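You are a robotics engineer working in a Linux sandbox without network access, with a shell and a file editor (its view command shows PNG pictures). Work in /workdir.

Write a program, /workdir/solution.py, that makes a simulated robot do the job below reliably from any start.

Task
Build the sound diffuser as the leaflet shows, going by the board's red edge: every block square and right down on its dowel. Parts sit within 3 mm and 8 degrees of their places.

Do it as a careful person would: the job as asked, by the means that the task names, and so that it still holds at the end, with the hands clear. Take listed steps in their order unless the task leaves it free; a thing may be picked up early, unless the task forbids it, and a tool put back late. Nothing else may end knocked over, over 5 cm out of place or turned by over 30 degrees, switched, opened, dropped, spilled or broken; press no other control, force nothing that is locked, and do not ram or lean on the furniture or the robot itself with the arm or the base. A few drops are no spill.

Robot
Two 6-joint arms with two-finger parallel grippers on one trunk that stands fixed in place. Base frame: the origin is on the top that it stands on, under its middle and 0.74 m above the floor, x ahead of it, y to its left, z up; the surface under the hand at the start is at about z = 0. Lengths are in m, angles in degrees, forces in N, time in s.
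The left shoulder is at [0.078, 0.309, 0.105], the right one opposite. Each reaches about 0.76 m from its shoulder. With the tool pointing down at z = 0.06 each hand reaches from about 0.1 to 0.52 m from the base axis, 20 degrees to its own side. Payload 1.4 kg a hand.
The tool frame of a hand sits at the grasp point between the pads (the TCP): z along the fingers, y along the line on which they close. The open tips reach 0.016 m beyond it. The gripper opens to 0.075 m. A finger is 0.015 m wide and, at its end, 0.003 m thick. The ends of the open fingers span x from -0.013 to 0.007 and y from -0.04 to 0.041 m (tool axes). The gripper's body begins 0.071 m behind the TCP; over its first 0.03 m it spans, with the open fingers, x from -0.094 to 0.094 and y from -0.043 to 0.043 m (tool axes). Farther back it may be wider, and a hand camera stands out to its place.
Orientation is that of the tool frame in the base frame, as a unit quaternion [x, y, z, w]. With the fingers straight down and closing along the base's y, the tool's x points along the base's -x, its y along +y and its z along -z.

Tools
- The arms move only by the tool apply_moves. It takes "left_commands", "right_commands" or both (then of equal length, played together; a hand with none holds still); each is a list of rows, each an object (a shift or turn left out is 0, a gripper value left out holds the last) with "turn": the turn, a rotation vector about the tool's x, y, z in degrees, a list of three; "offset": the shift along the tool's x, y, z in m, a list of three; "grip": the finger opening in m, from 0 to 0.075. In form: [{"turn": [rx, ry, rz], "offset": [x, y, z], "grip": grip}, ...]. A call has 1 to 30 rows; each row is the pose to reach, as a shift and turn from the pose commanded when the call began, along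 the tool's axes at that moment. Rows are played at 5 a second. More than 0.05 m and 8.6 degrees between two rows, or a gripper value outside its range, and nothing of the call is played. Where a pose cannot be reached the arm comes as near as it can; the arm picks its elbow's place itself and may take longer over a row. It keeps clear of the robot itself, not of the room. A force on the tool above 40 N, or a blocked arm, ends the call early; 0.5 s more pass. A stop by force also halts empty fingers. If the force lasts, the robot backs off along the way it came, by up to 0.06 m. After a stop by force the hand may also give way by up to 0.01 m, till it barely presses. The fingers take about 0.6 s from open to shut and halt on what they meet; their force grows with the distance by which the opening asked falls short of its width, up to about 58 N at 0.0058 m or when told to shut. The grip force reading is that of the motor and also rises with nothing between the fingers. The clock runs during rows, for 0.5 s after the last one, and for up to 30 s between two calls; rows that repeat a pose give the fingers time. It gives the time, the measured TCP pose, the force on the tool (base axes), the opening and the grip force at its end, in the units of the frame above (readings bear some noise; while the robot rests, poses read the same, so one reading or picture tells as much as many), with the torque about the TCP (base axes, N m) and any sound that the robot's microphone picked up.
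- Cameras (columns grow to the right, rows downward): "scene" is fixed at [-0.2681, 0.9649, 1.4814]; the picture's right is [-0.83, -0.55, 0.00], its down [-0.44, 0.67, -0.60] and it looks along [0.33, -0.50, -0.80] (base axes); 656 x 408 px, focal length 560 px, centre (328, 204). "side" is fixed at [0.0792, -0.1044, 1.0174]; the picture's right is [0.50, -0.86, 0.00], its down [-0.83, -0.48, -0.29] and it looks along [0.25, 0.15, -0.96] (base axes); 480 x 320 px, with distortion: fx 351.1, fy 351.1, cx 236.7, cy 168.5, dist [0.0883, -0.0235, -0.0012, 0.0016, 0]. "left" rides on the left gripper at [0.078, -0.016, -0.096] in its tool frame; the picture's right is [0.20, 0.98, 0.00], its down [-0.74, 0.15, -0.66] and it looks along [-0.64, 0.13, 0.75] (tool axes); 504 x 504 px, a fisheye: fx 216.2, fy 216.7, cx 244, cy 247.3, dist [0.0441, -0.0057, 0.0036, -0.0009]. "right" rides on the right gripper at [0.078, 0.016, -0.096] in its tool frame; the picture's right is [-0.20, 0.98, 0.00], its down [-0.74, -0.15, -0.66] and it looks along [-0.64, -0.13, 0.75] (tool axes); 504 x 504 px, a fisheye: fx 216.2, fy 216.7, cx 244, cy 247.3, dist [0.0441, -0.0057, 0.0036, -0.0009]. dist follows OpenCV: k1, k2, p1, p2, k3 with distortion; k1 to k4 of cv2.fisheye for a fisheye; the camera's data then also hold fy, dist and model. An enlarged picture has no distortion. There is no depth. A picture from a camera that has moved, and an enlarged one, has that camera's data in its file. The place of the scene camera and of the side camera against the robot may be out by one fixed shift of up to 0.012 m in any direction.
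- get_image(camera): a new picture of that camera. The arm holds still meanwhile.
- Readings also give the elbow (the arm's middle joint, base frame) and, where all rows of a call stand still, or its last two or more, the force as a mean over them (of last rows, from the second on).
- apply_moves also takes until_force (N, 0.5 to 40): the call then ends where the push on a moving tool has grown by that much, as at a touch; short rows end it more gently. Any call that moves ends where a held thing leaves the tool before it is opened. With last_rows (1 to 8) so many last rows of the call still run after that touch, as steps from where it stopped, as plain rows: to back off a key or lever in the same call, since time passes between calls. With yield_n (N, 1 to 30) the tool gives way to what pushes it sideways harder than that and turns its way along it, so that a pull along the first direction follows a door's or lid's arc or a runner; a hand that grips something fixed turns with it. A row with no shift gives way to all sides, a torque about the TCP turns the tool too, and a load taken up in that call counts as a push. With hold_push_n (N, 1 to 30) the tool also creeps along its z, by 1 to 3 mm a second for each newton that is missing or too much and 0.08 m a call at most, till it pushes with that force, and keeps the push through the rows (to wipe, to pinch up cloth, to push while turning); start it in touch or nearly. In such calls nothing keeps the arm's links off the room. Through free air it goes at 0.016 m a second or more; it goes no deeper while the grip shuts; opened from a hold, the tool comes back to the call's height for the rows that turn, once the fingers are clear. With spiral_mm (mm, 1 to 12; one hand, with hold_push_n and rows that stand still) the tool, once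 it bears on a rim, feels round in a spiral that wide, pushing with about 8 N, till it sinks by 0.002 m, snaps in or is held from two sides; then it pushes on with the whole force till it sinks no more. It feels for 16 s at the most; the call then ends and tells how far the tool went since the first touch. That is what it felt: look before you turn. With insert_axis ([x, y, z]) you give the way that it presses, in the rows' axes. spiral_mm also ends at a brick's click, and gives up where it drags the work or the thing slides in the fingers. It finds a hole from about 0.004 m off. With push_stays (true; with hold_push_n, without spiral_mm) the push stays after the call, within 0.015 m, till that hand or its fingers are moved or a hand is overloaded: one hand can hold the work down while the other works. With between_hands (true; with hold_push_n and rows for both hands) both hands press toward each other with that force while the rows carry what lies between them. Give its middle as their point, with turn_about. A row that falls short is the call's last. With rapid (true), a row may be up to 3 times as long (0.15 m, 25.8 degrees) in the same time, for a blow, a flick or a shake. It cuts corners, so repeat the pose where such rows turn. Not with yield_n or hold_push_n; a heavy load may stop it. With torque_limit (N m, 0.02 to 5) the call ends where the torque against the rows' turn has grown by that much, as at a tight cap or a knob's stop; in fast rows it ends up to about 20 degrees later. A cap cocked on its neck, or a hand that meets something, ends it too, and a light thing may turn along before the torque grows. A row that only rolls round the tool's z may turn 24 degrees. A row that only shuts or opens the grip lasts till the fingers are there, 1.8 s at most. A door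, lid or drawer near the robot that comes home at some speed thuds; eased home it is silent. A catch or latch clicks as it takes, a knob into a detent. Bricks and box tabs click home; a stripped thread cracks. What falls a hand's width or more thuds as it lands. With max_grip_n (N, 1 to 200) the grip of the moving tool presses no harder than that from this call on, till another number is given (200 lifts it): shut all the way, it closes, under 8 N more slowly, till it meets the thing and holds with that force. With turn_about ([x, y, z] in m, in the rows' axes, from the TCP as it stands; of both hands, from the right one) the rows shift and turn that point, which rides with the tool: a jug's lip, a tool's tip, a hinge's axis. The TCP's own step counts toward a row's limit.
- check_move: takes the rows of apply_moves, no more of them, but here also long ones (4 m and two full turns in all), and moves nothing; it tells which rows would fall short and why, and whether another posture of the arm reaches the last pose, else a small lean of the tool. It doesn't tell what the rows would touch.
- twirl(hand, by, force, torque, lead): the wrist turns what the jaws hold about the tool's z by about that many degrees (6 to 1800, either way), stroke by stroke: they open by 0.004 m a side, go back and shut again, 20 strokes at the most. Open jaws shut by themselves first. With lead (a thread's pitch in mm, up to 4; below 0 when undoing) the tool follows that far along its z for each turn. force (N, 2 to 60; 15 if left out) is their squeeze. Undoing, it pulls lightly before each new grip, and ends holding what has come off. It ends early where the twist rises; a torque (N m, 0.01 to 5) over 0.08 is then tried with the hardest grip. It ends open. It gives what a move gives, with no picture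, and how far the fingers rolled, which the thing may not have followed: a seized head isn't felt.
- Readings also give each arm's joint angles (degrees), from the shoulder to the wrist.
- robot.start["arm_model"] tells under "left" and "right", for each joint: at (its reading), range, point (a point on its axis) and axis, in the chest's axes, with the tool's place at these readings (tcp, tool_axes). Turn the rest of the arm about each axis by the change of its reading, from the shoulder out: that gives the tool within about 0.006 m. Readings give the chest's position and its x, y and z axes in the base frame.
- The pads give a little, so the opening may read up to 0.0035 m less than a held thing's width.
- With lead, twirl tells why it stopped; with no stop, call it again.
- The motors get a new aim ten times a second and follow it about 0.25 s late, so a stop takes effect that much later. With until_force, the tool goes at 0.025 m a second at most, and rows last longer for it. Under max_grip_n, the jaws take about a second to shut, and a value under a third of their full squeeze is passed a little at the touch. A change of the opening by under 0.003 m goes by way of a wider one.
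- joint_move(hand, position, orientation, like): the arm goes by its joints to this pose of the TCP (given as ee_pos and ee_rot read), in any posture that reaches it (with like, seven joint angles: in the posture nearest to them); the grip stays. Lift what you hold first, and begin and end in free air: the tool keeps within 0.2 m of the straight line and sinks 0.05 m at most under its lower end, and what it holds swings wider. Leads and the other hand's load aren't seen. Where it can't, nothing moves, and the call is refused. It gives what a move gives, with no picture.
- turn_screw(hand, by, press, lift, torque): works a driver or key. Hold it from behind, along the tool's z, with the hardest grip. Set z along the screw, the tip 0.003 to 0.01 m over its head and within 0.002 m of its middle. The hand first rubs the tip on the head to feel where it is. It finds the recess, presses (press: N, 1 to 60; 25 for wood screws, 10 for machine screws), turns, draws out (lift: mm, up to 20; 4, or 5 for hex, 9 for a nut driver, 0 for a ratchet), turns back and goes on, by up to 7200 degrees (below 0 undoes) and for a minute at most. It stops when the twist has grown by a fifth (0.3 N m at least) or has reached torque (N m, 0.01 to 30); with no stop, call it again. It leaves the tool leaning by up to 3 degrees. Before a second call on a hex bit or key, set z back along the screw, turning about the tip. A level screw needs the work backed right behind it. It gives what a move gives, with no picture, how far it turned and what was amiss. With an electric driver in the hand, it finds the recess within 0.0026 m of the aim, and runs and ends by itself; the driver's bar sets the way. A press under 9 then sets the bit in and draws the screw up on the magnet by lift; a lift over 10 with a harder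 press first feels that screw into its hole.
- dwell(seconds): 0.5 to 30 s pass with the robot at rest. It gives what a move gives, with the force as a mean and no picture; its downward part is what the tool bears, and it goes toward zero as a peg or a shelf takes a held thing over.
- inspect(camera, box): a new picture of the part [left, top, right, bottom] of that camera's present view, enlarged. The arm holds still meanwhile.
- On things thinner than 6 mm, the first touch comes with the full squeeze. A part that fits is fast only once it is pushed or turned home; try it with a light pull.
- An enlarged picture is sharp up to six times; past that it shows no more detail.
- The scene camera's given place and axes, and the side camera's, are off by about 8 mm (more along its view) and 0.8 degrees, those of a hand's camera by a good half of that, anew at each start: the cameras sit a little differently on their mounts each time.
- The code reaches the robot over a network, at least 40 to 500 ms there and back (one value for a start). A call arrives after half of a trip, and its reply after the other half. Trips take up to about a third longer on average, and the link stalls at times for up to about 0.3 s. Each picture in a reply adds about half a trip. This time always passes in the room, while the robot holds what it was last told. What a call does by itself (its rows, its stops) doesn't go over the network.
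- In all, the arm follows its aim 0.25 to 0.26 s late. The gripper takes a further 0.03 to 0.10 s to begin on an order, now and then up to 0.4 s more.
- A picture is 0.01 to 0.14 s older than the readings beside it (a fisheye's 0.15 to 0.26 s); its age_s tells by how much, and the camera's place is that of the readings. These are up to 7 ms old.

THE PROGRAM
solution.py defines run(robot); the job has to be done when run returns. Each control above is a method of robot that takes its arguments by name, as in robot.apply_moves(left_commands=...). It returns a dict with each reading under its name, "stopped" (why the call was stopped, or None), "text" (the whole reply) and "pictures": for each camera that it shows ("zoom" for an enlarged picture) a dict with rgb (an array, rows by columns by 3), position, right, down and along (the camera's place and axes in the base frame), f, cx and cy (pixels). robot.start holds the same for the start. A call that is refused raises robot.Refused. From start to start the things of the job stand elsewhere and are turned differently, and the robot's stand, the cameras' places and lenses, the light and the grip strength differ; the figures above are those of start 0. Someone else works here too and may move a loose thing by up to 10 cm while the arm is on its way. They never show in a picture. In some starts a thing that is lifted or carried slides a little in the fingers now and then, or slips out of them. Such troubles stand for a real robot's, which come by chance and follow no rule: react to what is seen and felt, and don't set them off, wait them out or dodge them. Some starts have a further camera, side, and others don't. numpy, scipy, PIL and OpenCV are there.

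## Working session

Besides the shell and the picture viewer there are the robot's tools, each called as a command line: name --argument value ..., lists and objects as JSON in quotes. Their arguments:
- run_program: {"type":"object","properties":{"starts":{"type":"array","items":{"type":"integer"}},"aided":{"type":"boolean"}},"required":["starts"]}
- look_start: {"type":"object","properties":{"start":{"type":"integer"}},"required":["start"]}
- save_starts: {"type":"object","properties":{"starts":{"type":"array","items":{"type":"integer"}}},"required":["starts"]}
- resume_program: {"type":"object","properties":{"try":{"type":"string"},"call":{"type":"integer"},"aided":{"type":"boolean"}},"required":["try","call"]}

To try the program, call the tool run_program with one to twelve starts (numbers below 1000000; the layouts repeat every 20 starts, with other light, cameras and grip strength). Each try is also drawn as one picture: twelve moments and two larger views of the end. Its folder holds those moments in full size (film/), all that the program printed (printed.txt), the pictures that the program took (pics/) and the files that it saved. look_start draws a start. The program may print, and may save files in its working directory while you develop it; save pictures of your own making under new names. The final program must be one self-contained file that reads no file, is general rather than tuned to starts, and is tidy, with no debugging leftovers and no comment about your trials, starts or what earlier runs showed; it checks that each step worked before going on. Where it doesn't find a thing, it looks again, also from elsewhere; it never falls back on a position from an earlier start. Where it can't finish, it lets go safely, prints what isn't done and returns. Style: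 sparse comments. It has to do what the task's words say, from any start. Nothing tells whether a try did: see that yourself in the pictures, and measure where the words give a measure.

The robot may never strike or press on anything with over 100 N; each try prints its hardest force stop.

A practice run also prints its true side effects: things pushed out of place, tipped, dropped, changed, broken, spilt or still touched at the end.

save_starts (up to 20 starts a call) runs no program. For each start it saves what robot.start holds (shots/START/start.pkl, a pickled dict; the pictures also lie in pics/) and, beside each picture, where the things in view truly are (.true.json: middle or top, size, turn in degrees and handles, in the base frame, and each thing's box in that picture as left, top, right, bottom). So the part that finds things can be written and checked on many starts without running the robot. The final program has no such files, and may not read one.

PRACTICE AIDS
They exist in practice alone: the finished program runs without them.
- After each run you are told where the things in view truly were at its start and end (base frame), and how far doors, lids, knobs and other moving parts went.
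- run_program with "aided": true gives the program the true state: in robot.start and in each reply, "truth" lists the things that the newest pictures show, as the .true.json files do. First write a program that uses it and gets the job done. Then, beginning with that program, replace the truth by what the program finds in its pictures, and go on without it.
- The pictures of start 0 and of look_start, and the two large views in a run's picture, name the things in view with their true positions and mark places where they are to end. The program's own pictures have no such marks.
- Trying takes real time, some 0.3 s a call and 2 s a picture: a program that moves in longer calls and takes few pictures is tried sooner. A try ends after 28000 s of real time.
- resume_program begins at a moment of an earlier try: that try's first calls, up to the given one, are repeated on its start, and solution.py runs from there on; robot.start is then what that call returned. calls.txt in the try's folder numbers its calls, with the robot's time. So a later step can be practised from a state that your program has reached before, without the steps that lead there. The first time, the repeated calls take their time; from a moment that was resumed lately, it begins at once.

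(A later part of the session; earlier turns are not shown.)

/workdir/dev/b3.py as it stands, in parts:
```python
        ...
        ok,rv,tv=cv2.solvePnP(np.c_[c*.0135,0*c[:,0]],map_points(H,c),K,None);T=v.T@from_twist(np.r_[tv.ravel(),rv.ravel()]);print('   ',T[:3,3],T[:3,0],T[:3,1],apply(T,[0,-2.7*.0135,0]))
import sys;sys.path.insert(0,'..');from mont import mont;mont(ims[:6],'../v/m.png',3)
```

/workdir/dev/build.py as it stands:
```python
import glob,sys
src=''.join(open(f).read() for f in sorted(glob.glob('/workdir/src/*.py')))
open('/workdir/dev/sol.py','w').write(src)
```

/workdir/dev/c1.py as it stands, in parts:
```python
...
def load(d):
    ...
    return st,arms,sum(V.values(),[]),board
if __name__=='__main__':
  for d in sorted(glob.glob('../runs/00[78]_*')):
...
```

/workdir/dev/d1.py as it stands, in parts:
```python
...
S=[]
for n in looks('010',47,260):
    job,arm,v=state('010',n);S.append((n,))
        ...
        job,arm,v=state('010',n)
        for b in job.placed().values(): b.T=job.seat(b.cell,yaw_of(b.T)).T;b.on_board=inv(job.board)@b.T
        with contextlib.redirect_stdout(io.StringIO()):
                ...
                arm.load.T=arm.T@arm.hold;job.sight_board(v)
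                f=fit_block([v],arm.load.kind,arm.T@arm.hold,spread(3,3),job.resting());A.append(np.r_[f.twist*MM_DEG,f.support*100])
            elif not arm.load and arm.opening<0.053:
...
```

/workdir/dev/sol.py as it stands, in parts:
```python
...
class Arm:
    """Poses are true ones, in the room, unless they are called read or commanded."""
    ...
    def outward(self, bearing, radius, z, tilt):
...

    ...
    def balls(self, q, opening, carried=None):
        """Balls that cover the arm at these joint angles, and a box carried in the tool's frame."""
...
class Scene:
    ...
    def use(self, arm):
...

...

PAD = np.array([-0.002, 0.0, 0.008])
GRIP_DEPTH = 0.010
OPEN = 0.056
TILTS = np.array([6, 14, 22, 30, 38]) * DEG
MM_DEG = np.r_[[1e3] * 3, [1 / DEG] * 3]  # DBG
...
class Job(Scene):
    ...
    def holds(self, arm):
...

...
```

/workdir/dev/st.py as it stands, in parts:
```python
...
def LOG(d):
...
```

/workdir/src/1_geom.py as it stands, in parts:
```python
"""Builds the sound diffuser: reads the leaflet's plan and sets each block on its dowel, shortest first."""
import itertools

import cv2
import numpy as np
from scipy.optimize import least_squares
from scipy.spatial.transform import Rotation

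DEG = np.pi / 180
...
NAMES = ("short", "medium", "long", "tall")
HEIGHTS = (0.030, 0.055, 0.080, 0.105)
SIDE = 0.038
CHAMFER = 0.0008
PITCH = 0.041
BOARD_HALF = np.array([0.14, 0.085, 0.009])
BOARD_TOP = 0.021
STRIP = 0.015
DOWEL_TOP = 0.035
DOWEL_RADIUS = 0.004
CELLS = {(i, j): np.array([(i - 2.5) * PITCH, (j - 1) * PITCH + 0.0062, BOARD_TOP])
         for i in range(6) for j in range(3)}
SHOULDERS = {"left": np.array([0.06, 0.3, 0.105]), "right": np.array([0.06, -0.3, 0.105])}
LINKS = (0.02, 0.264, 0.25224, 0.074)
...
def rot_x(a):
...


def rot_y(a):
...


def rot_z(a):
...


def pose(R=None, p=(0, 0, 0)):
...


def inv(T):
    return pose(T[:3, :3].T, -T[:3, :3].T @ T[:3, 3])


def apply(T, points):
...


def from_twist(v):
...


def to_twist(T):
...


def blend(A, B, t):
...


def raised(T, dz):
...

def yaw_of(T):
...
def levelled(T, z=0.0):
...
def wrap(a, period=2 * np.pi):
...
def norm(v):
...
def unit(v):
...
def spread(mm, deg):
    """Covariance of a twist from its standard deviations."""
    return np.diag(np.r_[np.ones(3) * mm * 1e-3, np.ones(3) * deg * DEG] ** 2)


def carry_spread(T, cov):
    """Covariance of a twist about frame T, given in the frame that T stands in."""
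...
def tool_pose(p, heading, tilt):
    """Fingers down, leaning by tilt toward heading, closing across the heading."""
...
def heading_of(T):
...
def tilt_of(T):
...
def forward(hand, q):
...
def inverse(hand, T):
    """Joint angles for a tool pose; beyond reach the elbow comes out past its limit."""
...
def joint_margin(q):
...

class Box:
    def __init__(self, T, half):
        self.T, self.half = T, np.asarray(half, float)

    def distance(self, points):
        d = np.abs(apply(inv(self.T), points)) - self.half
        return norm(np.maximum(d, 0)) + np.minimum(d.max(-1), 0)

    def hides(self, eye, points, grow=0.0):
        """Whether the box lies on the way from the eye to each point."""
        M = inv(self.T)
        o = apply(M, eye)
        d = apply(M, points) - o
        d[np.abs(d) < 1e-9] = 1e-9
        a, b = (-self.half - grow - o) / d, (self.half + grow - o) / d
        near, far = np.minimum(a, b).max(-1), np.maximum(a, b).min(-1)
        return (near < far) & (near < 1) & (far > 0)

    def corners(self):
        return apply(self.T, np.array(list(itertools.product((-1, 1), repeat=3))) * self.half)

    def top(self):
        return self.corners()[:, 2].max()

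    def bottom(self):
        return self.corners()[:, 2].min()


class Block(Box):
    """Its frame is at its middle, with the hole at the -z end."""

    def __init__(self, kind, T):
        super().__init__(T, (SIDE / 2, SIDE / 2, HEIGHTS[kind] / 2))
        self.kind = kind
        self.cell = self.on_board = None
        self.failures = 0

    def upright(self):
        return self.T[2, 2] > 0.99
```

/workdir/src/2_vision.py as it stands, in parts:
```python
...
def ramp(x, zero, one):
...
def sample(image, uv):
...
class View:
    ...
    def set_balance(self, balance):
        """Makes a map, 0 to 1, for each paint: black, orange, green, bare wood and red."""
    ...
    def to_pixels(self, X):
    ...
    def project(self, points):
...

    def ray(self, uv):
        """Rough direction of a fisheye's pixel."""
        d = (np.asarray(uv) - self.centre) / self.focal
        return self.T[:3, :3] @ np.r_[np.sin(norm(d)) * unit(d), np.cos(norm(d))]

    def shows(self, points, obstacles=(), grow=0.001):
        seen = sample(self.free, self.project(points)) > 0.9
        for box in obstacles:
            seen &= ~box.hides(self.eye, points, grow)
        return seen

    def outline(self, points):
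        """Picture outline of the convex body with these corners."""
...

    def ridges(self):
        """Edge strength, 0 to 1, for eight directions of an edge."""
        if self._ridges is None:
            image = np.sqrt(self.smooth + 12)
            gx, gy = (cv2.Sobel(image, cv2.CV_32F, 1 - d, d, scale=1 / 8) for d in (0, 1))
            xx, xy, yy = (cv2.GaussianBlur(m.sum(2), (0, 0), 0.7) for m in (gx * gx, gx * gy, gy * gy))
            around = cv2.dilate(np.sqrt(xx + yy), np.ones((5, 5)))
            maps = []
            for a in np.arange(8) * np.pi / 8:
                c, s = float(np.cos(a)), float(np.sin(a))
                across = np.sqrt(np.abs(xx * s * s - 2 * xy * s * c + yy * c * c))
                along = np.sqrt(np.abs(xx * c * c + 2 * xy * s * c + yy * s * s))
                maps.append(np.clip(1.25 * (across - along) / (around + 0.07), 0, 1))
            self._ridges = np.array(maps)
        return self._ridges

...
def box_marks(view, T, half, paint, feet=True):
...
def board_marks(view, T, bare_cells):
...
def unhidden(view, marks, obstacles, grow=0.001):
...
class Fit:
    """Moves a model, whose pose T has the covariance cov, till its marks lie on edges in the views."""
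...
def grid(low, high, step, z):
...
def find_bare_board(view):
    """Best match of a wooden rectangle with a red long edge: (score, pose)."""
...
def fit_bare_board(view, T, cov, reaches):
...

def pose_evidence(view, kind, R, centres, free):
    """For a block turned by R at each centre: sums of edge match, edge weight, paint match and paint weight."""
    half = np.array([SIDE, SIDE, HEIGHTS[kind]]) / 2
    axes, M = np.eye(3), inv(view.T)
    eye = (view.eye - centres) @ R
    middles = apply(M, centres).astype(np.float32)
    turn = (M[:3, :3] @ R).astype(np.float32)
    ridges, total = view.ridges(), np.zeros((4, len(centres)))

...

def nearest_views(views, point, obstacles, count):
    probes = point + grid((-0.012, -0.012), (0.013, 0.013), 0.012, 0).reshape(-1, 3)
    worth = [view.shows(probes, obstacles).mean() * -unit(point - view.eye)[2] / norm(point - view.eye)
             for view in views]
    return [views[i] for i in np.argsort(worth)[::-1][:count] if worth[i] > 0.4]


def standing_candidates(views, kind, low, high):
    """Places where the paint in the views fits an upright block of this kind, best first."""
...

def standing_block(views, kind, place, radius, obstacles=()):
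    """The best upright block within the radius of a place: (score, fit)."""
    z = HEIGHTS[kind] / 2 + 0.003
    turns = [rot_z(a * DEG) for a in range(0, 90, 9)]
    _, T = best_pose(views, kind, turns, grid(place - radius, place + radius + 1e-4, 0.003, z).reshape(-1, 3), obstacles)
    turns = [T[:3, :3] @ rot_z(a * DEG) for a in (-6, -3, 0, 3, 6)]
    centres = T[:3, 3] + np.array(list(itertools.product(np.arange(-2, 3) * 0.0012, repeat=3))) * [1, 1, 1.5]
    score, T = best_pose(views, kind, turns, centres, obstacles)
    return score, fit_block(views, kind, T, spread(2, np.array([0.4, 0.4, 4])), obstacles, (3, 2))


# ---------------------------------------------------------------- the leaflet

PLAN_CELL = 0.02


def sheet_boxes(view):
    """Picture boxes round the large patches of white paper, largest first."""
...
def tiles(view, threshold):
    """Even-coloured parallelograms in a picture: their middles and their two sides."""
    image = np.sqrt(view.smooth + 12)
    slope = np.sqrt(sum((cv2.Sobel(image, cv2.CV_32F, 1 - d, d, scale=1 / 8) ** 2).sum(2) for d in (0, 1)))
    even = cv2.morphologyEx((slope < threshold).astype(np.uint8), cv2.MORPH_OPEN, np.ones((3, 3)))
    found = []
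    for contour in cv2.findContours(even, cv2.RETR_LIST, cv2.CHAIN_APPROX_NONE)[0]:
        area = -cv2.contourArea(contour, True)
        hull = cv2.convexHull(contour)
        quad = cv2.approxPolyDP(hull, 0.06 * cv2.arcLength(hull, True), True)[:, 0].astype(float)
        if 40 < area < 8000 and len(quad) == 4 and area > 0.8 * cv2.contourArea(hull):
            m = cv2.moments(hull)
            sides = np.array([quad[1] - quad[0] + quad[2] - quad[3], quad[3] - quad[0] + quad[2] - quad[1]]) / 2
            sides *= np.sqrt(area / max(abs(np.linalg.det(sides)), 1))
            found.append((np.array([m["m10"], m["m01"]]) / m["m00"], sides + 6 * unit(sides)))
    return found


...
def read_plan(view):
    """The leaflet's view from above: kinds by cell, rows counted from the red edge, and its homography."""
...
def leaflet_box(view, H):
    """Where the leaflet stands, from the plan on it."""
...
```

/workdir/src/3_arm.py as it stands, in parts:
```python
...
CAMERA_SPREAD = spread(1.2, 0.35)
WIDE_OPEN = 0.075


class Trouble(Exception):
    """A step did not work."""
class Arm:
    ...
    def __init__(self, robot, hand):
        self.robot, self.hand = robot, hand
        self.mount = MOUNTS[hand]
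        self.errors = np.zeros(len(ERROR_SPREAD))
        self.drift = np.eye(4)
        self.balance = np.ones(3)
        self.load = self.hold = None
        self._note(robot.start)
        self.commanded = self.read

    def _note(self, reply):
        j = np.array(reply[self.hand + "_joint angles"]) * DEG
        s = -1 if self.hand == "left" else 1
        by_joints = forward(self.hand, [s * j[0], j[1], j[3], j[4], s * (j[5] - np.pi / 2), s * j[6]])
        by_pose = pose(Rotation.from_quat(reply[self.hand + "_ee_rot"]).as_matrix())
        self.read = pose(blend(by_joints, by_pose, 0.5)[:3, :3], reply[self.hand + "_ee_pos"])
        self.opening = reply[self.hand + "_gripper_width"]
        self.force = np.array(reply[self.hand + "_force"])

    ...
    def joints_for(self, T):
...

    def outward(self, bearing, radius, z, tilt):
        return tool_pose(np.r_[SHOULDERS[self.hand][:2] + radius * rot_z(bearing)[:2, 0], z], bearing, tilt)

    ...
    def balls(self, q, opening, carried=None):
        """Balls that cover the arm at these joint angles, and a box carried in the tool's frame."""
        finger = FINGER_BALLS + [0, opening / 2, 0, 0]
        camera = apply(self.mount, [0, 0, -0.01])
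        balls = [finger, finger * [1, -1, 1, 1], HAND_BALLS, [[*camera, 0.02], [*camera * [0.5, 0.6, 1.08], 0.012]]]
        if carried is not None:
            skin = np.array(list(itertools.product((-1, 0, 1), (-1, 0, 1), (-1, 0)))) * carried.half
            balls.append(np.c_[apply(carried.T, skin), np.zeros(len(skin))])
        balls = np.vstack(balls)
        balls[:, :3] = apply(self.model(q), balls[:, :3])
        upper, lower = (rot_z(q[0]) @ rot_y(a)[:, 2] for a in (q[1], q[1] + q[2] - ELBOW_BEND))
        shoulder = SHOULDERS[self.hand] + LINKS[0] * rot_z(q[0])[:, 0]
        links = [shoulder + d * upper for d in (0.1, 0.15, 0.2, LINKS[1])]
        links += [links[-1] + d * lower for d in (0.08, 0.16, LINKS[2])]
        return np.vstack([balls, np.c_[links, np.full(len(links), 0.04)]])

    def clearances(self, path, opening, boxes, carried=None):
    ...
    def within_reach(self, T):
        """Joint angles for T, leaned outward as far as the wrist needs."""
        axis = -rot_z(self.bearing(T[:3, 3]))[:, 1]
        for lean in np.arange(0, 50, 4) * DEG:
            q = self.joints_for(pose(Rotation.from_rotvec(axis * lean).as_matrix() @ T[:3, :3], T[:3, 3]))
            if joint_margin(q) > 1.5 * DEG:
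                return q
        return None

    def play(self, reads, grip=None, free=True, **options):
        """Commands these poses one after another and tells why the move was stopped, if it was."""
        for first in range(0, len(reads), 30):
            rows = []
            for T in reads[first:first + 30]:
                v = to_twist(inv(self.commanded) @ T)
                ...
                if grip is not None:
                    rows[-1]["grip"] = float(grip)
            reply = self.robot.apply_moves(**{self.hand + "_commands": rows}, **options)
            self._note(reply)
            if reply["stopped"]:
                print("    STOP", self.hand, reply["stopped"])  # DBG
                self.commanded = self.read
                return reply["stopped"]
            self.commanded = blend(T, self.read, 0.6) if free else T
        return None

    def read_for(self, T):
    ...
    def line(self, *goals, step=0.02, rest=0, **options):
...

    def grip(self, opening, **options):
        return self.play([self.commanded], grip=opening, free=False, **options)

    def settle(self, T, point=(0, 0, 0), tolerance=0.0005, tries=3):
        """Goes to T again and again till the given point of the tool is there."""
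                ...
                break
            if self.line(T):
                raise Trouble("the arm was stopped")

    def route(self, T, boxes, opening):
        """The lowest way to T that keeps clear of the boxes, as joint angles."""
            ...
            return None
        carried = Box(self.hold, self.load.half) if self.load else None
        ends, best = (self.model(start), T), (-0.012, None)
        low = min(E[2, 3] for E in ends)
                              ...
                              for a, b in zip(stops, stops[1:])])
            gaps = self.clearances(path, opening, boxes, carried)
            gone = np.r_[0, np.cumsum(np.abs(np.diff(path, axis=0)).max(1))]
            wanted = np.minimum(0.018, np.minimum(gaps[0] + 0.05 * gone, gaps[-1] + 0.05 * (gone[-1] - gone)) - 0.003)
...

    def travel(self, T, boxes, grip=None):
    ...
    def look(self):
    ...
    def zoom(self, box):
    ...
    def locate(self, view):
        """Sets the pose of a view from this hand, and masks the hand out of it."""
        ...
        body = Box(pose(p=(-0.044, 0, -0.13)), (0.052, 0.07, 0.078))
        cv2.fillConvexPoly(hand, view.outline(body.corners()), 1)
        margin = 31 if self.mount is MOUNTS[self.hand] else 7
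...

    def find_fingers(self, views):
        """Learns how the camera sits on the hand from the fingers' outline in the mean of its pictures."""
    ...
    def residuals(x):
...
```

```bash
cd /workdir/dev; sed -i "s/looks('010',47,260)/looks('010',48,260)/; s/f=fit_block(\[v\],arm.load.kind,arm.T@arm.hold,/P=arm.T@arm.hold;P=P@pose(rot_z(square_to(heading_of(arm.T),P)-yaw_of(P)));f=fit_block([v],arm.load.kind,P,/; s/job.seat(b.cell,yaw_of(b.T))/job.seat(b.cell,heading_of(arm.T))/" d1.py; python3 d1.py
```

```text
0
   load [ 0.3  0.2  0.8  0.   0.2  0.4 98.2] [0.7 0.2 0.8 0.2 0.5 0.3 1.8]
   placed [ 0.6  0.1 -0.4  0.2 -1.   0.1 97.8] [0.5 0.2 0.5 0.3 0.3 0.6 2.3]
   pick [-0.  -0.1  4.7 -0.1 -0.9 -0.  98.6] [0.2 0.1 0.9 0.2 0.5 0.2 1.6]
0.0005
   load [-0.5  0.1  1.4 -0.1  0.2  0.2 98.5] [0.6 0.2 0.7 0.3 0.7 0.4 1.7]
   placed [-0.2 -0.   0.3  0.2 -1.1  0.1 98. ] [0.5 0.2 0.5 0.3 0.3 0.7 2.7]
   pick [-0.2 -0.1  5.7 -0.1 -0.9 -0.  98.7] [0.3 0.1 1.1 0.2 0.5 0.3 1.5]
0.0008
   load [-1.   0.   1.7 -0.1  0.3  0.1 98.3] [0.5 0.2 0.7 0.3 0.7 0.4 1.7]
   placed [-0.6 -0.   0.6  0.1 -1.1  0.1 97.9] [0.5 0.2 0.5 0.3 0.3 0.7 2.3]
   pick [-0.2 -0.1  6.2 -0.1 -0.9 -0.1 98.3] [0.3 0.1 1.  0.2 0.5 0.2 1.7]
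0.0011
   load [-1.4  0.   1.9 -0.1 -0.   0.  98.2] [0.6 0.2 0.7 0.4 0.8 0.7 1.9]
   placed [-1.  -0.1  1.   0.  -1.1  0.  97.9] [0.5 0.2 0.5 0.3 0.3 0.8 2.5]
   pick [-0.3 -0.2  6.8 -0.2 -1.  -0.1 98.9] [0.4 0.2 1.2 0.3 0.5 0.3 1.5]
0.0014
   load [-1.9 -0.1  2.2 -0.2 -0.1 -0.2 98.1] [0.5 0.2 0.7 0.4 0.7 0.7 2.1]
   placed [-1.5 -0.1  1.5  0.  -1.1 -0.  98.1] [0.5 0.3 0.6 0.3 0.3 0.8 2.3]
   pick [-0.4 -0.1  7.3 -0.3 -1.  -0.1 98.6] [0.4 0.2 1.2 0.4 0.5 0.3 2.2]
```

```bash
cd /workdir/dev; cat > notes.py <<'E'
from st import *
import re
for n,(k,a,r) in enumerate(LOG(sys.argv[1])):
    if k=='apply_moves':
        x=[l for l in r.get('text',r.get('refused')).split('\n') if not re.match(r'(t:|(left|right)_\w+( \w+)?:|chest|(left|right) joints allow)',l)]
        if x or r.get('stopped'): print(n,r.get('t'),r.get('stopped'),'|',' '.join(x)[:330])
E
python3 notes.py 010; sed -n 14,34p ../runs/010_start1/printed.txt | cut -c1-100
```

```text
73 135.1 None | left hand out of reach, approached as far as the arm can: row 2 (row 2: the arm would meet the robot's body; short by 0.005 m and 0.0 degrees)
80 141.4 None | left hand out of reach, approached as far as the arm can: row 3 (row 3: the arm would meet the robot's body; short by 0.004 m and 0.0 degrees)
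    home     [ 0.3 -0.  -0.8] [-0.2 -0.2 -0.1] [1.3 2.8 3.7]
    board 0.97/151 [ 1.   2.2  1.5  0.1  0.1 -0.3]
    placed 0.98/80 [ 0.7  0.  -1.  -0.  -0.5  0.1]
left short [ 0.22  -0.029] 268 22 (0, 0) 10 call 61
    block 0.67 1.00/66 [-0.9 -2.9 -1.1]
    gripped 0.0373 [ 0.1 -0.6  0.6  0.1 -0.1  0.1]
    load 1.00/53 [ 0.1 -1.1  1.4  0.5  0.1  0.2]
    board 0.91/198 [-0.9 -2.1  0.9 -0.1 -0.   0.3]
    hover    [ 2.6 -2.6 27.2] [ 0.6 -0.1 -0.4] [0.9 0.4 0.5]
    rim      [-0.1  0.  17.4] [0.2 0.1 0.1] [ 2.5 -0.8  3. ]
    in       [0.3 1.1 8.2] [0.  0.  0.2] [-0.1 -0.2  0. ]
    home     [1.1 1.3 6.7] [0.1 0.1 0.2] [-0.8 -1.9  0.3]
    load 0.96/53 [ 0.   0.  -0.  -0.   0.1  0.1]
    board 0.93/193 [-0.2  0.2  0.9 -0.   0.   0.1]
    hover    [-0.1  0.7 31.6] [-0.1  0.2  0.1] [-1.5 -1.1 -2.9]
    rim      [-0.1 -1.1 17.9] [ 0.2 -0.3 -0.2] [-1.7  1.3 -0.9]
    in       [1.3 0.4 9.5] [-0.3 -0.1  0.2] [-1.  -1.2  6.1]
    home     [ 0.9 -0.1  1.2] [-0.2 -0.3 -0. ] [-0.5  0.3  1.7]
    board 0.95/222 [ 0.7 -0.4 -0.8 -0.   0.1 -0.2]
    placed 0.96/68 [ 0.3 -0.5 -1.2 -0.7  0.1  0.2]
left short [0.243 0.423] 3 22 (1, 1) 10 call 83
```

```bash
cd /workdir && sed -i 's/CHAMFER = 0.0008/CHAMFER = 0.0003/' src/1_geom.py && python3 dev/build.py && cat > solution.py <<'E'
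import sys; sys.path.insert(0,'/workdir/dev')
from sol import *
import pickle,time
def run(robot):
    rng=np.random.default_rng(0);out=[];t0=time.time()
    for h in SHOULDERS:
        a=Arm(robot,h);n=0
        while n<130:
            b=rng.uniform(-1.6,1.6)
            T=a.outward(b,rng.uniform(.08,.22) if n<90 else rng.uniform(.2,.42),rng.uniform(.025,.2),rng.uniform(0,.6));T[:3,:3]=rot_z(rng.uniform(-1.9,1.9))@T[:3,:3]
            q=inverse(h,T)
            if joint_margin(q)<0.01: continue
            B=a.balls(q,.056)[:-7]
            c=SHOULDERS[h][:2] if n<90 else np.zeros(2)
            g=(norm(B[:,:2]-c)-B[:,3]).min()
            if not 0.015<g<0.075: continue
            v=to_twist(inv(a.read)@T);n+=1
            r=robot.check_move(**{h+'_commands':[{'offset':v[:3].tolist(),'turn':(v[3:]/DEG).tolist(),'grip':.056}]})
            out.append((h,T,r))
    pickle.dump(out,open('cm.pkl','wb'));print(time.time()-t0,out[0][2],out[1][2])
E
```

```text
(no output)
```

run_program --starts '[1]' --aided true

```text
start 1: the program ran to its end; ended at 13 s after 260 calls; force stops 0; side effects: none; picture: runs/011_start1/film.png
truly, at the start (base frame, m): diffuser board middle [0.291, 0.2, 0.018], turned -80.0 degrees; short diffuser block middle [0.237, 0.567, 0.019], turned -90.0 degrees; short diffuser block middle [0.219, -0.029, 0.019], turned -92.0 degrees; short diffuser block middle [0.234, 0.495, 0.019], turned -94.0 degrees; short diffuser block middle [0.221, -0.105, 0.019], turned -93.0 degrees; short diffuser block middle [0.238, 0.422, 0.019], turned -87.0 degrees; medium diffuser block middle [0.219, -0.178, 0.032], turned -91.0 degrees; medium diffuser block middle [0.307, 0.567, 0.032], turned -90.0 degrees; medium diffuser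 block middle [0.296, -0.031, 0.032], turned -94.0 degrees; medium diffuser block middle [0.31, 0.494, 0.032], turned -92.0 degrees; long diffuser block middle [0.295, -0.106, 0.044], turned -95.0 degrees; long diffuser block middle [0.307, 0.421, 0.044], turned -90.0 degrees; long diffuser block middle [0.291, -0.177, 0.044], turned -92.0 degrees; long diffuser block middle [0.381, 0.567, 0.044], turned -93.0 degrees; tall diffuser block middle [0.367, -0.033, 0.057], turned -88.0 degrees; tall diffuser block middle [0.381, 0.496, 0.057], turned -88.0 degrees
truly, at the end (base frame, m): diffuser board middle [0.291, 0.2, 0.018], turned -80.0 degrees; short diffuser block middle [0.237, 0.567, 0.019], turned -90.0 degrees; short diffuser block middle [0.219, -0.029, 0.019], turned -92.0 degrees; short diffuser block middle [0.234, 0.495, 0.019], turned -94.0 degrees; short diffuser block middle [0.221, -0.105, 0.019], turned -93.0 degrees; short diffuser block middle [0.238, 0.422, 0.019], turned -87.0 degrees; medium diffuser block middle [0.219, -0.178, 0.032], turned -91.0 degrees; medium diffuser block middle [0.307, 0.567, 0.032], turned -90.0 degrees; medium diffuser block middle [0.296, -0.031, 0.032], turned -94.0 degrees; medium diffuser block middle [0.31, 0.494, 0.032], turned -92.0 degrees; long diffuser block middle [0.295, -0.106, 0.044], turned -95.0 degrees; long diffuser block middle [0.307, 0.421, 0.044], turned -90.0 degrees; long diffuser block middle [0.291, -0.177, 0.044], turned -92.0 degrees; long diffuser block middle [0.381, 0.567, 0.044], turned -93.0 degrees; tall diffuser block middle [0.367, -0.033, 0.057], turned -88.0 degrees; tall diffuser block middle [0.381, 0.496, 0.057], turned -88.0 degrees
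sture of the arm reaches the last pose)', 'truth': [{'name': 'diffuser board', 'centre': [0.291, 0.2, 0.018], 'size': [0.28, 0.17, 0.035], 'yaw': -80.0, 'tilt': 0, 'foot_top_z': [0.0, 0.035]}, {'name': 'short diffuser block', 'centre': [0.237, 0.567, 0.019], 'size': [0.038, 0.038, 0.03], 'yaw': -90.0, 'tilt': 0, 'foot_top_z': [0.004, 0.034]}, {'name': 'short diffuser block', 'centre': [0.219, -0.029, 0.019], 'size': [0.038, 0.038, 0.03], 'yaw': -92.0, 'tilt': 0, 'foot_top_z': [0.004, 0.034]}, {'name': 'short diffuser block', 'centre': [0.234, 0.495, 0.019], 'size': [0.038, 0.038, 0.03], 'yaw': -94.0, 'tilt': 0, 'foot_top_z': [0.004, 0.034]}, {'name': 'short diffuser block', 'centre': [0.221, -0.105, 0.019], 'size': [0.038, 0.038, 0.03], 'yaw': -93.0, 'tilt': 0, 'foot_top_z': [0.004, 0.034]}, {'name': 'short diffuser block', 'centre': [0.238, 0.422, 0.019], 'size': [0.038, 0.038, 0.03], 'yaw': -87.0, 'tilt': 0, 'foot_top_z': [0.004, 0.034]}, {'name': 'medium diffuser block', 'centre': [0.219, -0.178, 0.032], 'size': [0.038, 0.038, 0.055], 'yaw': -91.0, 'tilt': 0, 'foot_top_z': [0.004, 0.059]}, {'name': 'medium diffuser block', 'centre': [0.307, 0.567, 0.032], 'size': [0.038, 0.038, 0.055], 'yaw': -90.0, 'tilt': 0, 'foot_top_z': [0.004, 0.059]}, {'name': 'medium diffuser block', 'centre': [0.296, -0.031, 0.032], 'size': [0.038, 0.038, 0.055], 'yaw': -94.0, 'tilt': 0, 'foot_top_z': [0.004, 0.059]}, {'name': 'medium diffuser block', 'centre': [0.31, 0.494, 0.032], 'size': [0.038, 0.038, 0.055], 'yaw': -92.0, 'tilt': 0, 'foot_top_z': [0.004, 0.059]}, {'name': 'long diffuser block', 'centre': [0.295, -0.106, 0.044], 'size': [0.038, 0.038, 0.08], 'yaw': -95.0, 'tilt': 0, 'foot_top_z': [0.004, 0.084]}, {'name': 'long diffuser block', 'centre': [0.307, 0.421, 0.044], 'size': [0.038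, 0.038, 0.08], 'yaw': -90.0, 'tilt': 0, 'foot_top_z': [0.004, 0.084]}, {'name': 'long diffuser block', 'centre': [0.291, -0.177, 0.044], 'size': [0.038, 0.038, 0.08], 'yaw': -92.0, 'tilt': 0, 'foot_top_z': [0.004, 0.084]}, {'name': 'long diffuser block', 'centre': [0.381, 0.567, 0.044], 'size': [0.038, 0.038, 0.08], 'yaw': -93.0, 'tilt': 0, 'foot_top_z': [0.004, 0.084]}, {'name': 'tall diffuser block', 'centre': [0.367, -0.033, 0.057], 'size': [0.038, 0.038, 0.105], 'yaw': -88.0, 'tilt': 0, 'foot_top_z': [0.004, 0.109]}, {'name': 'tall diffuser block', 'centre': [0.381, 0.496, 0.057], 'size': [0.038, 0.038, 0.105], 'yaw': -88.0, 'tilt': 0, 'foot_top_z': [0.004, 0.109]}], 'pictures': {}}
```

```bash
cd /workdir/dev; cut -c1-20 ../runs/011_start1/printed.txt | head -1; python3 - <<'E'
from st import *
import re,collections
O=pickle.load(open('../runs/011_start1/cm.pkl','rb'))
print(list(O[0][2]))
print(collections.Counter(re.sub(r'[-\d.]+','#',r['text'].replace('right','left'))[:150] for h,T,r in O).most_common(8))
st=LOG('010')[0][2]
class F: start=st
A={h:Arm(F,h) for h in SHOULDERS}
import matplotlib;matplotlib.use('Agg');import matplotlib.pyplot as P
f,ax=P.subplots(1,2,figsize=(10,4))
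for i,(h,T,r) in enumerate(O):
    k=int(i%130>=90);B=A[h].balls(inverse(h,T),.056)[:-7];c=SHOULDERS[h][:2]*(1-k);g=norm(B[:,:2]-c)-B[:,3];j=g.argmin()
    ax[k].plot(g[j],B[j,2],('r' if 'short' in r['text'] else 'g')+('o' if j>=len(B)-2 else 'x'),ms=4)
P.savefig('../v/m.png',dpi=80)
E
```

```text
68.60607600212097 {'
['stopped', 'text', 'left hand would fall short', 'truth', 'pictures']
[('every row is in reach', 147), ("left hand would fall short: row # (row #: the arm would meet the robot's body; short by # m and # degrees; no clear posture reaches the last pose from", 71), ("left hand would fall short: row # (row #: the arm would meet the robot's body; short by # m and # degrees; another posture of the arm reaches the last", 29), ('left hand would fall short: row # (row #: joint # at its end (# is at the shoulder); short by # m and # degrees; another posture of the arm reaches th', 13)]Traceback (most recent call last):
  File "<stdin>", line 9, in <module>
ModuleNotFoundError: No module named 'matplotlib'
```

```bash
cd /workdir/dev; cat > d2.py <<'E'
from st import *
import re,collections
O=pickle.load(open('../runs/011_start1/cm.pkl','rb'))
st=pickle.load(open('../shots/1/start.pkl','rb'))
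class F: start=st
A={h:Arm(F,h) for h in SHOULDERS}
R=[]
for i,(h,T,r) in enumerate(O):
    t=r['text'];q=inverse(h,T)
    k=int(i%130>=90);B=A[h].balls(q,.056)[:-7];c=SHOULDERS[h][:2]*(1-k);g=norm(B[:,:2]-c)-B[:,3];j=g.argmin()
    if 'at its end' in t and i<130: print(h,q/DEG,t[35:100])
    R.append((k,j>=len(B)-2,g[j],B[j,2],'.' if 'every' in t else 'X' if 'no clear' in t else 'p' if 'body' in t else 'j'))
for k in(0,1):
  for cam in(1,0):
    for lo,hi in((0,.1),(.1,.15),(.15,.2),(.2,.4)):
        print(k,cam,lo,' '.join('%d%s'%(r[2]*1e3,r[4]) for r in sorted(R,key=lambda r:r[2]) if r[0]==k and r[1]==cam and lo<r[3]<=hi))
E
python3 d2.py
```

```text
left [-93.4 -48.3 128.1  81.  -11.6 -30.1] row 1: joint 4 at its end (1 is at the shoulder); short by 0.183 
left [-62.9 -34.7 114.1  82.3  -6.1 -17.9] row 1: joint 4 at its end (1 is at the shoulder); short by 0.161 
left [-76.4 -36.6 120.   66.1  -1.5  -2.5] row 1: joint 4 at its end (1 is at the shoulder); short by 0.244 
left [-62.3 -37.9 121.4  76.2  13.6  32.5] row 1: joint 4 at its end (1 is at the shoulder); short by 0.218 
left [-77.8  14.2  72.2  82.3  19.7  59.3] row 1: joint 4 at its end (1 is at the shoulder); short by 0.418 
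left [-98.6  -9.  102.7  86.3   2.   90.2] row 1: joint 4 at its end (1 is at the shoulder); short by 0.29 m
left [-75.3  -2.2  92.5  72.7  10.5  30.8] row 1: joint 4 at its end (1 is at the shoulder); short by 0.303 
left [-88.    3.1  86.8  60.9   0.6   1.1] row 1: joint 4 at its end (1 is at the shoulder); short by 0.422 
left [-86.8  -9.3 102.6  79.5  -3.9 -28.2] row 1: joint 4 at its end (1 is at the shoulder); short by 0.28 m
left [-81.   -9.4 101.3  74.   19.9  53.6] row 1: joint 4 at its end (1 is at the shoulder); short by 0.359 
left [-77.9   2.  101.7  77.1  19.7  92.4] row 1: joint 4 at its end (1 is at the shoulder); short by 0.335 
left [-85.2 -12.4 107.   81.9  14.5  76.3] row 1: joint 4 at its end (1 is at the shoulder); short by 0.318 
left [-72.5  -3.3 103.3  85.   16.5 107.1] row 1: joint 4 at its end (1 is at the shoulder); short by 0.314 
0 1 0 21X 49X 60.
0 1 0.1 18X 26X 26X 28X 32X 34X 40X 46. 48X 50X 52X 54. 55X 58. 58p 60p 61. 61. 62p 64. 66. 67X 67p 68X 68. 70p 71. 73. 73. 74. 74. 74.
0 1 0.15 15X 19X 20. 29X 30X 33X 41. 44. 44p 46. 47. 49. 53. 53p 53. 56. 57. 58. 59. 59. 63. 63. 66. 66. 70p 71. 73.
0 1 0.2 16. 18. 20. 22. 22. 23. 26. 27. 28. 30. 31. 31j 32. 34. 37p 38. 39j 39. 40j 40. 41. 42j 44. 44. 45. 45. 47. 47. 47. 48. 50. 50. 51. 52. 52. 54. 58. 58. 59. 61. 63. 64. 68. 70. 72.
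0 0 0 26X 29X 34X 54X
0 0 0.1 16X 23X 24X 27X 28X 29X 31X 33X 35X 40X 40X 41X 42X 42X 43X 43X 43X 46X 48X 48X 49X 52X 54X 55X 55X 55X 60X 61X 63X 68X 68X 69X 69. 72.
0 0 0.15 26X 30X 31X 33X 37X 37X 38X 38X 43. 44. 45. 45. 46X 48X 51. 52X 53. 56. 56. 56. 57p 57. 60. 63. 63. 65X 68. 71. 73.
0 0 0.2 18. 33X 44p 54. 59. 72.
1 1 0 43p 52.
1 1 0.1 35. 39p 52. 52p 61. 62.
1 1 0.15 19p 21p 22. 22p 43. 46. 49. 50. 68. 70. 72. 73.
1 1 0.2 23. 51. 57. 64. 73.
1 0 0 60p
1 0 0.1 32X 37X 40. 45. 46. 50p 52p 56p 63. 67.
1 0 0.15 17. 22p 32p 36. 47. 62. 63p 64. 65p 72.
1 0 0.2 17p 17. 19j 22j 23j 24. 24j 26p 27. 27. 27j 31p 37p 40. 40. 41. 43. 43. 45j 48. 53. 54. 54. 55j 55j 55. 58j 58. 63. 66. 67. 68. 69. 71.
```

```bash
cd /workdir && python3 - <<'E'
s=open('src/1_geom.py').read()
s=s.replace("from scipy.spatial.transform","from scipy.spatial import cKDTree\nfrom scipy.spatial.transform")
s=s.replace("BOARD_HALF = np.array([0.14, 0.085, 0.009])","BOARD_HALF = np.array([0.14, 0.085])")
s=s.replace("DOWEL_TOP = 0.035\n","DOWEL = 0.014\n")
s=s.replace('''def inv(T):''','''def poses(turns, places):
    """Every turn at every place."""
    T = np.tile(np.eye(4), (len(turns), len(places), 1, 1))
    T[..., :3, :3], T[..., :3, 3] = np.array(turns)[:, None], places
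    return T.reshape(-1, 4, 4)


def inv(T):''')
a=s.index("class Box:")
s=s[:a]+'''class Box:
    def __init__(self, T, half):
        self.T, self.half = T, np.asarray(half, float)

    @property
    def middle(self):
        return self.T[:3, 3]

    def distance(self, points):
        d = np.abs(apply(inv(self.T), points)) - self.half
        return norm(np.maximum(d, 0)) + np.minimum(d.max(-1), 0)

    def entry(self, eye, rays, grow):
        """At what multiple of each ray the box is met; infinite where it is missed."""
        o, d = apply(inv(self.T), eye), rays @ self.T[:3, :3]
        d[np.abs(d) < 1e-9] = 1e-9
        a, b = (-self.half - grow - o) / d, (self.half + grow - o) / d
        near, far = np.minimum(a, b).max(-1), np.maximum(a, b).min(-1)
        return np.where((near < far) & (far > 0), near, np.inf)

    def lattice(self, counts=(2, 2, 2)):
        """Points through the box; by default its corners."""
        return apply(self.T, np.array(list(itertools.product(*(np.linspace(-1, 1, n) for n in counts)))) * self.half)

    def top(self):
        return self.middle[2] + np.abs(self.T[2, :3]) @ self.half

    def bottom(self):
        return self.middle[2] - np.abs(self.T[2, :3]) @ self.half


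class Post:
    def __init__(self, place, radius, height):
        self.place, self.radius, self.height = place[:2], radius, height

    def distance(self, points):
        d = np.stack([norm(points[..., :2] - self.place) - self.radius, points[..., 2] - self.height], -1)
        return norm(np.maximum(d, 0)) + np.minimum(d.max(-1), 0)


class Cloud:
    def __init__(self, points):
        self.tree = cKDTree(points)

    def distance(self, points):
        return np.minimum(self.tree.query(points, distance_upper_bound=0.07)[0], 1.0)


def block_half(kind):
    return np.array([SIDE, SIDE, HEIGHTS[kind]]) / 2


class Block(Box):
    """Its frame is at its middle, with the hole at the -z end."""

    def __init__(self, kind, T):
        super().__init__(T, block_half(kind))
        self.kind = kind
        self.cell = self.on_board = None
        self.fallen = False
        self.failures = 0

    def upright(self):
        return self.T[2, 2] > 0.8

    def resting_frame(self):
        """The quarter turns of its frame that bring its z nearest to the vertical."""
        turns = [rot_x(a * DEG) for a in (0, 90, 180, 270)] + [rot_y(a * DEG) for a in (90, 270)]
        return max(turns, key=lambda S: self.T[2, :3] @ S[:, 2]).round()

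    def gap(self, others):
        skin = self.lattice((5, 5, 7))
        return min((other.distance(skin).min() for other in others), default=1.0)


'''
open('src/1_geom.py','w').write(s)

s=open('src/2_vision.py').read()
a=s.index("    def ray(self, uv)");b=s.index("    def shows(self")
s=s[:a]+'''    def rays(self, uv):
        """Directions in the room of a fisheye's pixels."""
        d = (np.asarray(uv) - self.centre) / self.focal
        angles = np.linspace(0, 1.55, 60)
        radii = (self.to_pixels(np.c_[np.sin(angles), 0 * angles, np.cos(angles)]) - self.centre)[:, 0] / self.focal[0]
        angle = np.interp(norm(d), radii, angles)[..., None]
        return np.concatenate([np.sin(angle) * unit(d), np.cos(angle)], -1) @ self.T[:3, :3].T

    def depth(self, obstacles):
        """How far each pixel sees before it meets the hand or an obstacle."""
        depth = self.free * 10
        for box in obstacles:
            inside = cv2.fillConvexPoly(np.zeros(depth.shape, np.uint8), self.outline(box.lattice()), 1)
            rows, cols = np.nonzero(cv2.dilate(inside, np.ones((7, 7))))
            reach = box.entry(self.eye, self.rays(np.c_[cols, rows]), 0.001)
            depth[rows, cols] = np.minimum(depth[rows, cols], reach)
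        return depth

'''+s[b:]
s=s.replace("seen &= ~box.hides(self.eye, points, grow)","seen &= box.entry(self.eye, points - self.eye, grow) > 1")
s=s.replace('''    def ridges(self):''','''    def slope(self):
        image = np.sqrt(self.smooth + 12)
        return np.sqrt(sum((cv2.Sobel(image, cv2.CV_32F, 1 - d, d, scale=1 / 8) ** 2).sum(2) for d in (0, 1)))

    def ridges(self):''')
s=s.replace('''    image = np.sqrt(view.smooth + 12)
    slope = np.sqrt(sum((cv2.Sobel(image, cv2.CV_32F, 1 - d, d, scale=1 / 8) ** 2).sum(2) for d in (0, 1)))
    even = cv2.morphologyEx((slope <''','''    even = cv2.morphologyEx((view.slope() <''')
a=s.index("def pose_evidence(");b=s.index("def nearest_views")
s=s[:a]+'''def moved_poses(view, T, marks, count=6):
    """The shifts and turns on the table of a model at T that best fit the paint beside its marks."""
    marks = marks[marks[:, 9] >= 0]
    marks = marks[::len(marks) // 120 + 1]
    tried = poses([rot_z(a * DEG) @ T[:3, :3] for a in range(-33, 34, 3)],
                  T[:3, 3] + grid((-0.12, -0.12), (0.121, 0.121), 0.005, 0).reshape(-1, 3))
    seen = (inv(view.T) @ tried).astype(np.float32)
    score = np.zeros(len(tried))
    for paint, (step, weight) in itertools.product(set(marks[:, 9]), ((0.005, 1.0), (-0.005, -0.6))):
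        own = marks[marks[:, 9] == paint]
        points = apply(inv(T), own[:, :3] + step * own[:, 6:9]).astype(np.float32)
        uv = view.to_pixels(points @ seen[:, :3, :3].transpose(0, 2, 1) + seen[:, None, :3, 3])
        score += weight * sample((view.paint[int(paint)] - 0.4) * view.free, uv).sum(1) / np.sqrt(len(own))
    return tried[np.argsort(-score)[:count]]


def pose_evidence(view, depth, kind, tried):
    """For a block at each pose: sums of edge match, edge weight, paint match and paint weight."""
    half, axes = block_half(kind), np.eye(3)
    seen = (inv(view.T) @ tried).astype(np.float32)
    turns, middles = seen[:, :3, :3], seen[:, :3, 3]
    eye = -np.einsum("nij,ni->nj", turns, middles)
    ridges, total = view.ridges(), np.zeros((4, len(tried)))

    def pixels(chosen, points):
        X = np.tensordot(turns[chosen], np.float32(points), (2, 1)).transpose(0, 2, 1) + middles[chosen, None]
        uv = view.to_pixels(X)
        cols, rows = np.moveaxis(np.clip(uv + 0.5, 0, view.size - 1).astype(np.int32), 2, 0)
        return uv, rows, cols, norm(X) < depth[rows, cols]

    along = np.array([-0.75, -0.25, 0.25, 0.75])[:, None]
    for (i, j, k), si, sj in itertools.product(((0, 1, 2), (0, 2, 1), (1, 2, 0)), (-1, 1), (-1, 1)):
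        chosen = (si * eye[:, i] > half[i]) | (sj * eye[:, j] > half[j])
        middle = si * half[i] * axes[i] + sj * half[j] * axes[j]
        uv, rows, cols, shown = pixels(chosen, middle + along * half[k] * axes[k])
        run = uv[:, -1] - uv[:, 0]
        way = np.round(np.arctan2(run[:, 1], run[:, 0]) * 8 / np.pi).astype(int) % 8
        weight = shown * (np.minimum(norm(run) / 20, 1) * np.where(tried[chosen, 2, :3] @ middle < -0.01, 0.5, 1))[:, None]
        total[:2, chosen] += (ridges[way[:, None], rows, cols] * weight).sum(1), weight.sum(1)
    for (i, j, k), s in itertools.product(((0, 1, 2), (1, 2, 0), (2, 0, 1)), (-1, 1)):
        facing = (s * eye[:, i] - half[i]) / norm(eye)
        chosen = facing > 0.15
        spots = ((0, 0), (-0.7, -0.7), (-0.7, 0.7), (0.7, -0.7), (0.7, 0.7))
        _, rows, cols, shown = pixels(chosen, [half * (s * axes[i] + a * axes[j] + b * axes[k]) for a, b in spots])
        weight = shown * (facing[chosen] / norm(eye[chosen]))[:, None]
        total[2:, chosen] += (view.paint[kind][rows, cols] * weight).sum(1), weight.sum(1)
    return total


class Judge:
    """Scores poses of a block, 0 to 1, by the edges and the paint in some views."""

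    def __init__(self, views, obstacles):
        self.obstacles = obstacles
        self.depths = {view: view.depth(obstacles) for view in views}
        self.views = views

    def scores(self, kind, tried):
        edge, edge_weight, paint, paint_weight = sum(pose_evidence(v, self.depths[v], kind, tried) for v in self.views)
        return edge / (edge_weight + 3) * np.sqrt(paint / (paint_weight + 1))

    def best(self, kind, tried):
        scores = self.scores(kind, tried)
        return float(scores.max()), tried[scores.argmax()]

    def fit(self, kind, T, cov, reaches=(3, 2)):
        return fit_block(self.views, kind, T, cov, self.obstacles, reaches)

    def standing(self, kind, middle, radius):
        """The best upright block within the radius of a point: (score, fit)."""
        places = middle + grid((-radius, -radius), (radius + 1e-4, radius + 1e-4), 0.003, 0).reshape(-1, 3)
        _, T = self.best(kind, poses([rot_z(a * DEG) for a in range(0, 90, 9)], places))
        turns = [T[:3, :3] @ rot_z(a * DEG) for a in (-6, -3, 0, 3, 6)]
        score, T = self.best(kind, poses(turns, Box(T, (0.0024, 0.0024, 0.0036)).lattice((5, 5, 5))))
        return score, self.fit(kind, T, spread(2, (0.4, 0.4, 4)))

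    def anyhow(self, kind, point, radius):
        """The best block, turned any way, within the radius of a point: (score, fit), if there is its paint."""
        step = 0.005
        space = np.array([grid(point - radius, point + radius, step, z) for z in np.arange(0.005, 0.2, step)])
        paint, weight = 0, 0.2
        for view in self.views:
            uv = view.project(space)
            shown = norm(space - view.eye) < sample(self.depths[view], uv)
            paint, weight = paint + shown * sample(view.paint[kind], uv), weight + shown
        fill = uniform_filter(paint / weight * (weight > 2), 5) * (space[..., 2] > 0.012)
        if fill.max() < 0.35:
            return 0.0, None
        rng, count = np.random.default_rng(0), 40000
        chance = np.exp(14 * fill.ravel()) * (fill.ravel() > 0.6 * fill.max())
        tried = poses([np.eye(3)], space.reshape(-1, 3)[rng.choice(fill.size, count, p=chance / chance.sum())])
        angles = rng.uniform(0, 360, (count, 3))
        angles[::2, 1:] = rng.choice((0, 90, 90), (count // 2, 2))
        tried[:, :3, :3] = Rotation.from_euler("ZYZ", angles, degrees=True).as_matrix()
        scores = self.scores(kind, tried)
        for kept, size in zip(np.geomspace(400, 10, 10).astype(int), np.geomspace(1, 0.12, 10)):
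            moves = poses([np.eye(3)], rng.normal(0, 0.003 * size, (30, 3)))
            moves[:, :3, :3] = Rotation.from_rotvec(rng.normal(0, 8 * DEG * size, (30, 3))).as_matrix()
            moves[0] = np.eye(4)
            family = tried[np.argsort(-scores)[:kept], None] @ moves
            scores = self.scores(kind, family.reshape(-1, 4, 4)).reshape(kept, -1)
            scores *= family[..., 2, 3] - np.abs(family[..., 2, :3]) @ block_half(kind) > -0.006
            tried, scores = family[np.arange(kept), scores.argmax(1)], scores.max(1)
        return float(scores.max()), self.fit(kind, tried[scores.argmax()], spread(2, 3))


def fit_block(views, kind, T, cov, obstacles, reaches=(6, 3, 2)):
    def marks(view, P):
        return unhidden(view, box_marks(view, P, block_half(kind), kind), obstacles, 0.002)

    return Fit(views, marks, T, cov, reaches)


def hole_at_top(views, block, obstacles):
    """Above 0 where the block's ends, as far as they are seen, tell that the hole is at its +z end."""
    circle = np.array([rot_z(a)[:, 0] for a in np.arange(16) * np.pi / 8])
    vote = 0.0
    for view, end in itertools.product(views, (-1, 1)):
        middle = np.array([0, 0, end * block.half[2]])
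        inner, outer = (apply(block.T, middle + np.vstack([circle * r for r in radii]))
                        for radii in ((0.0015, 0.003), (0.009, 0.012)))
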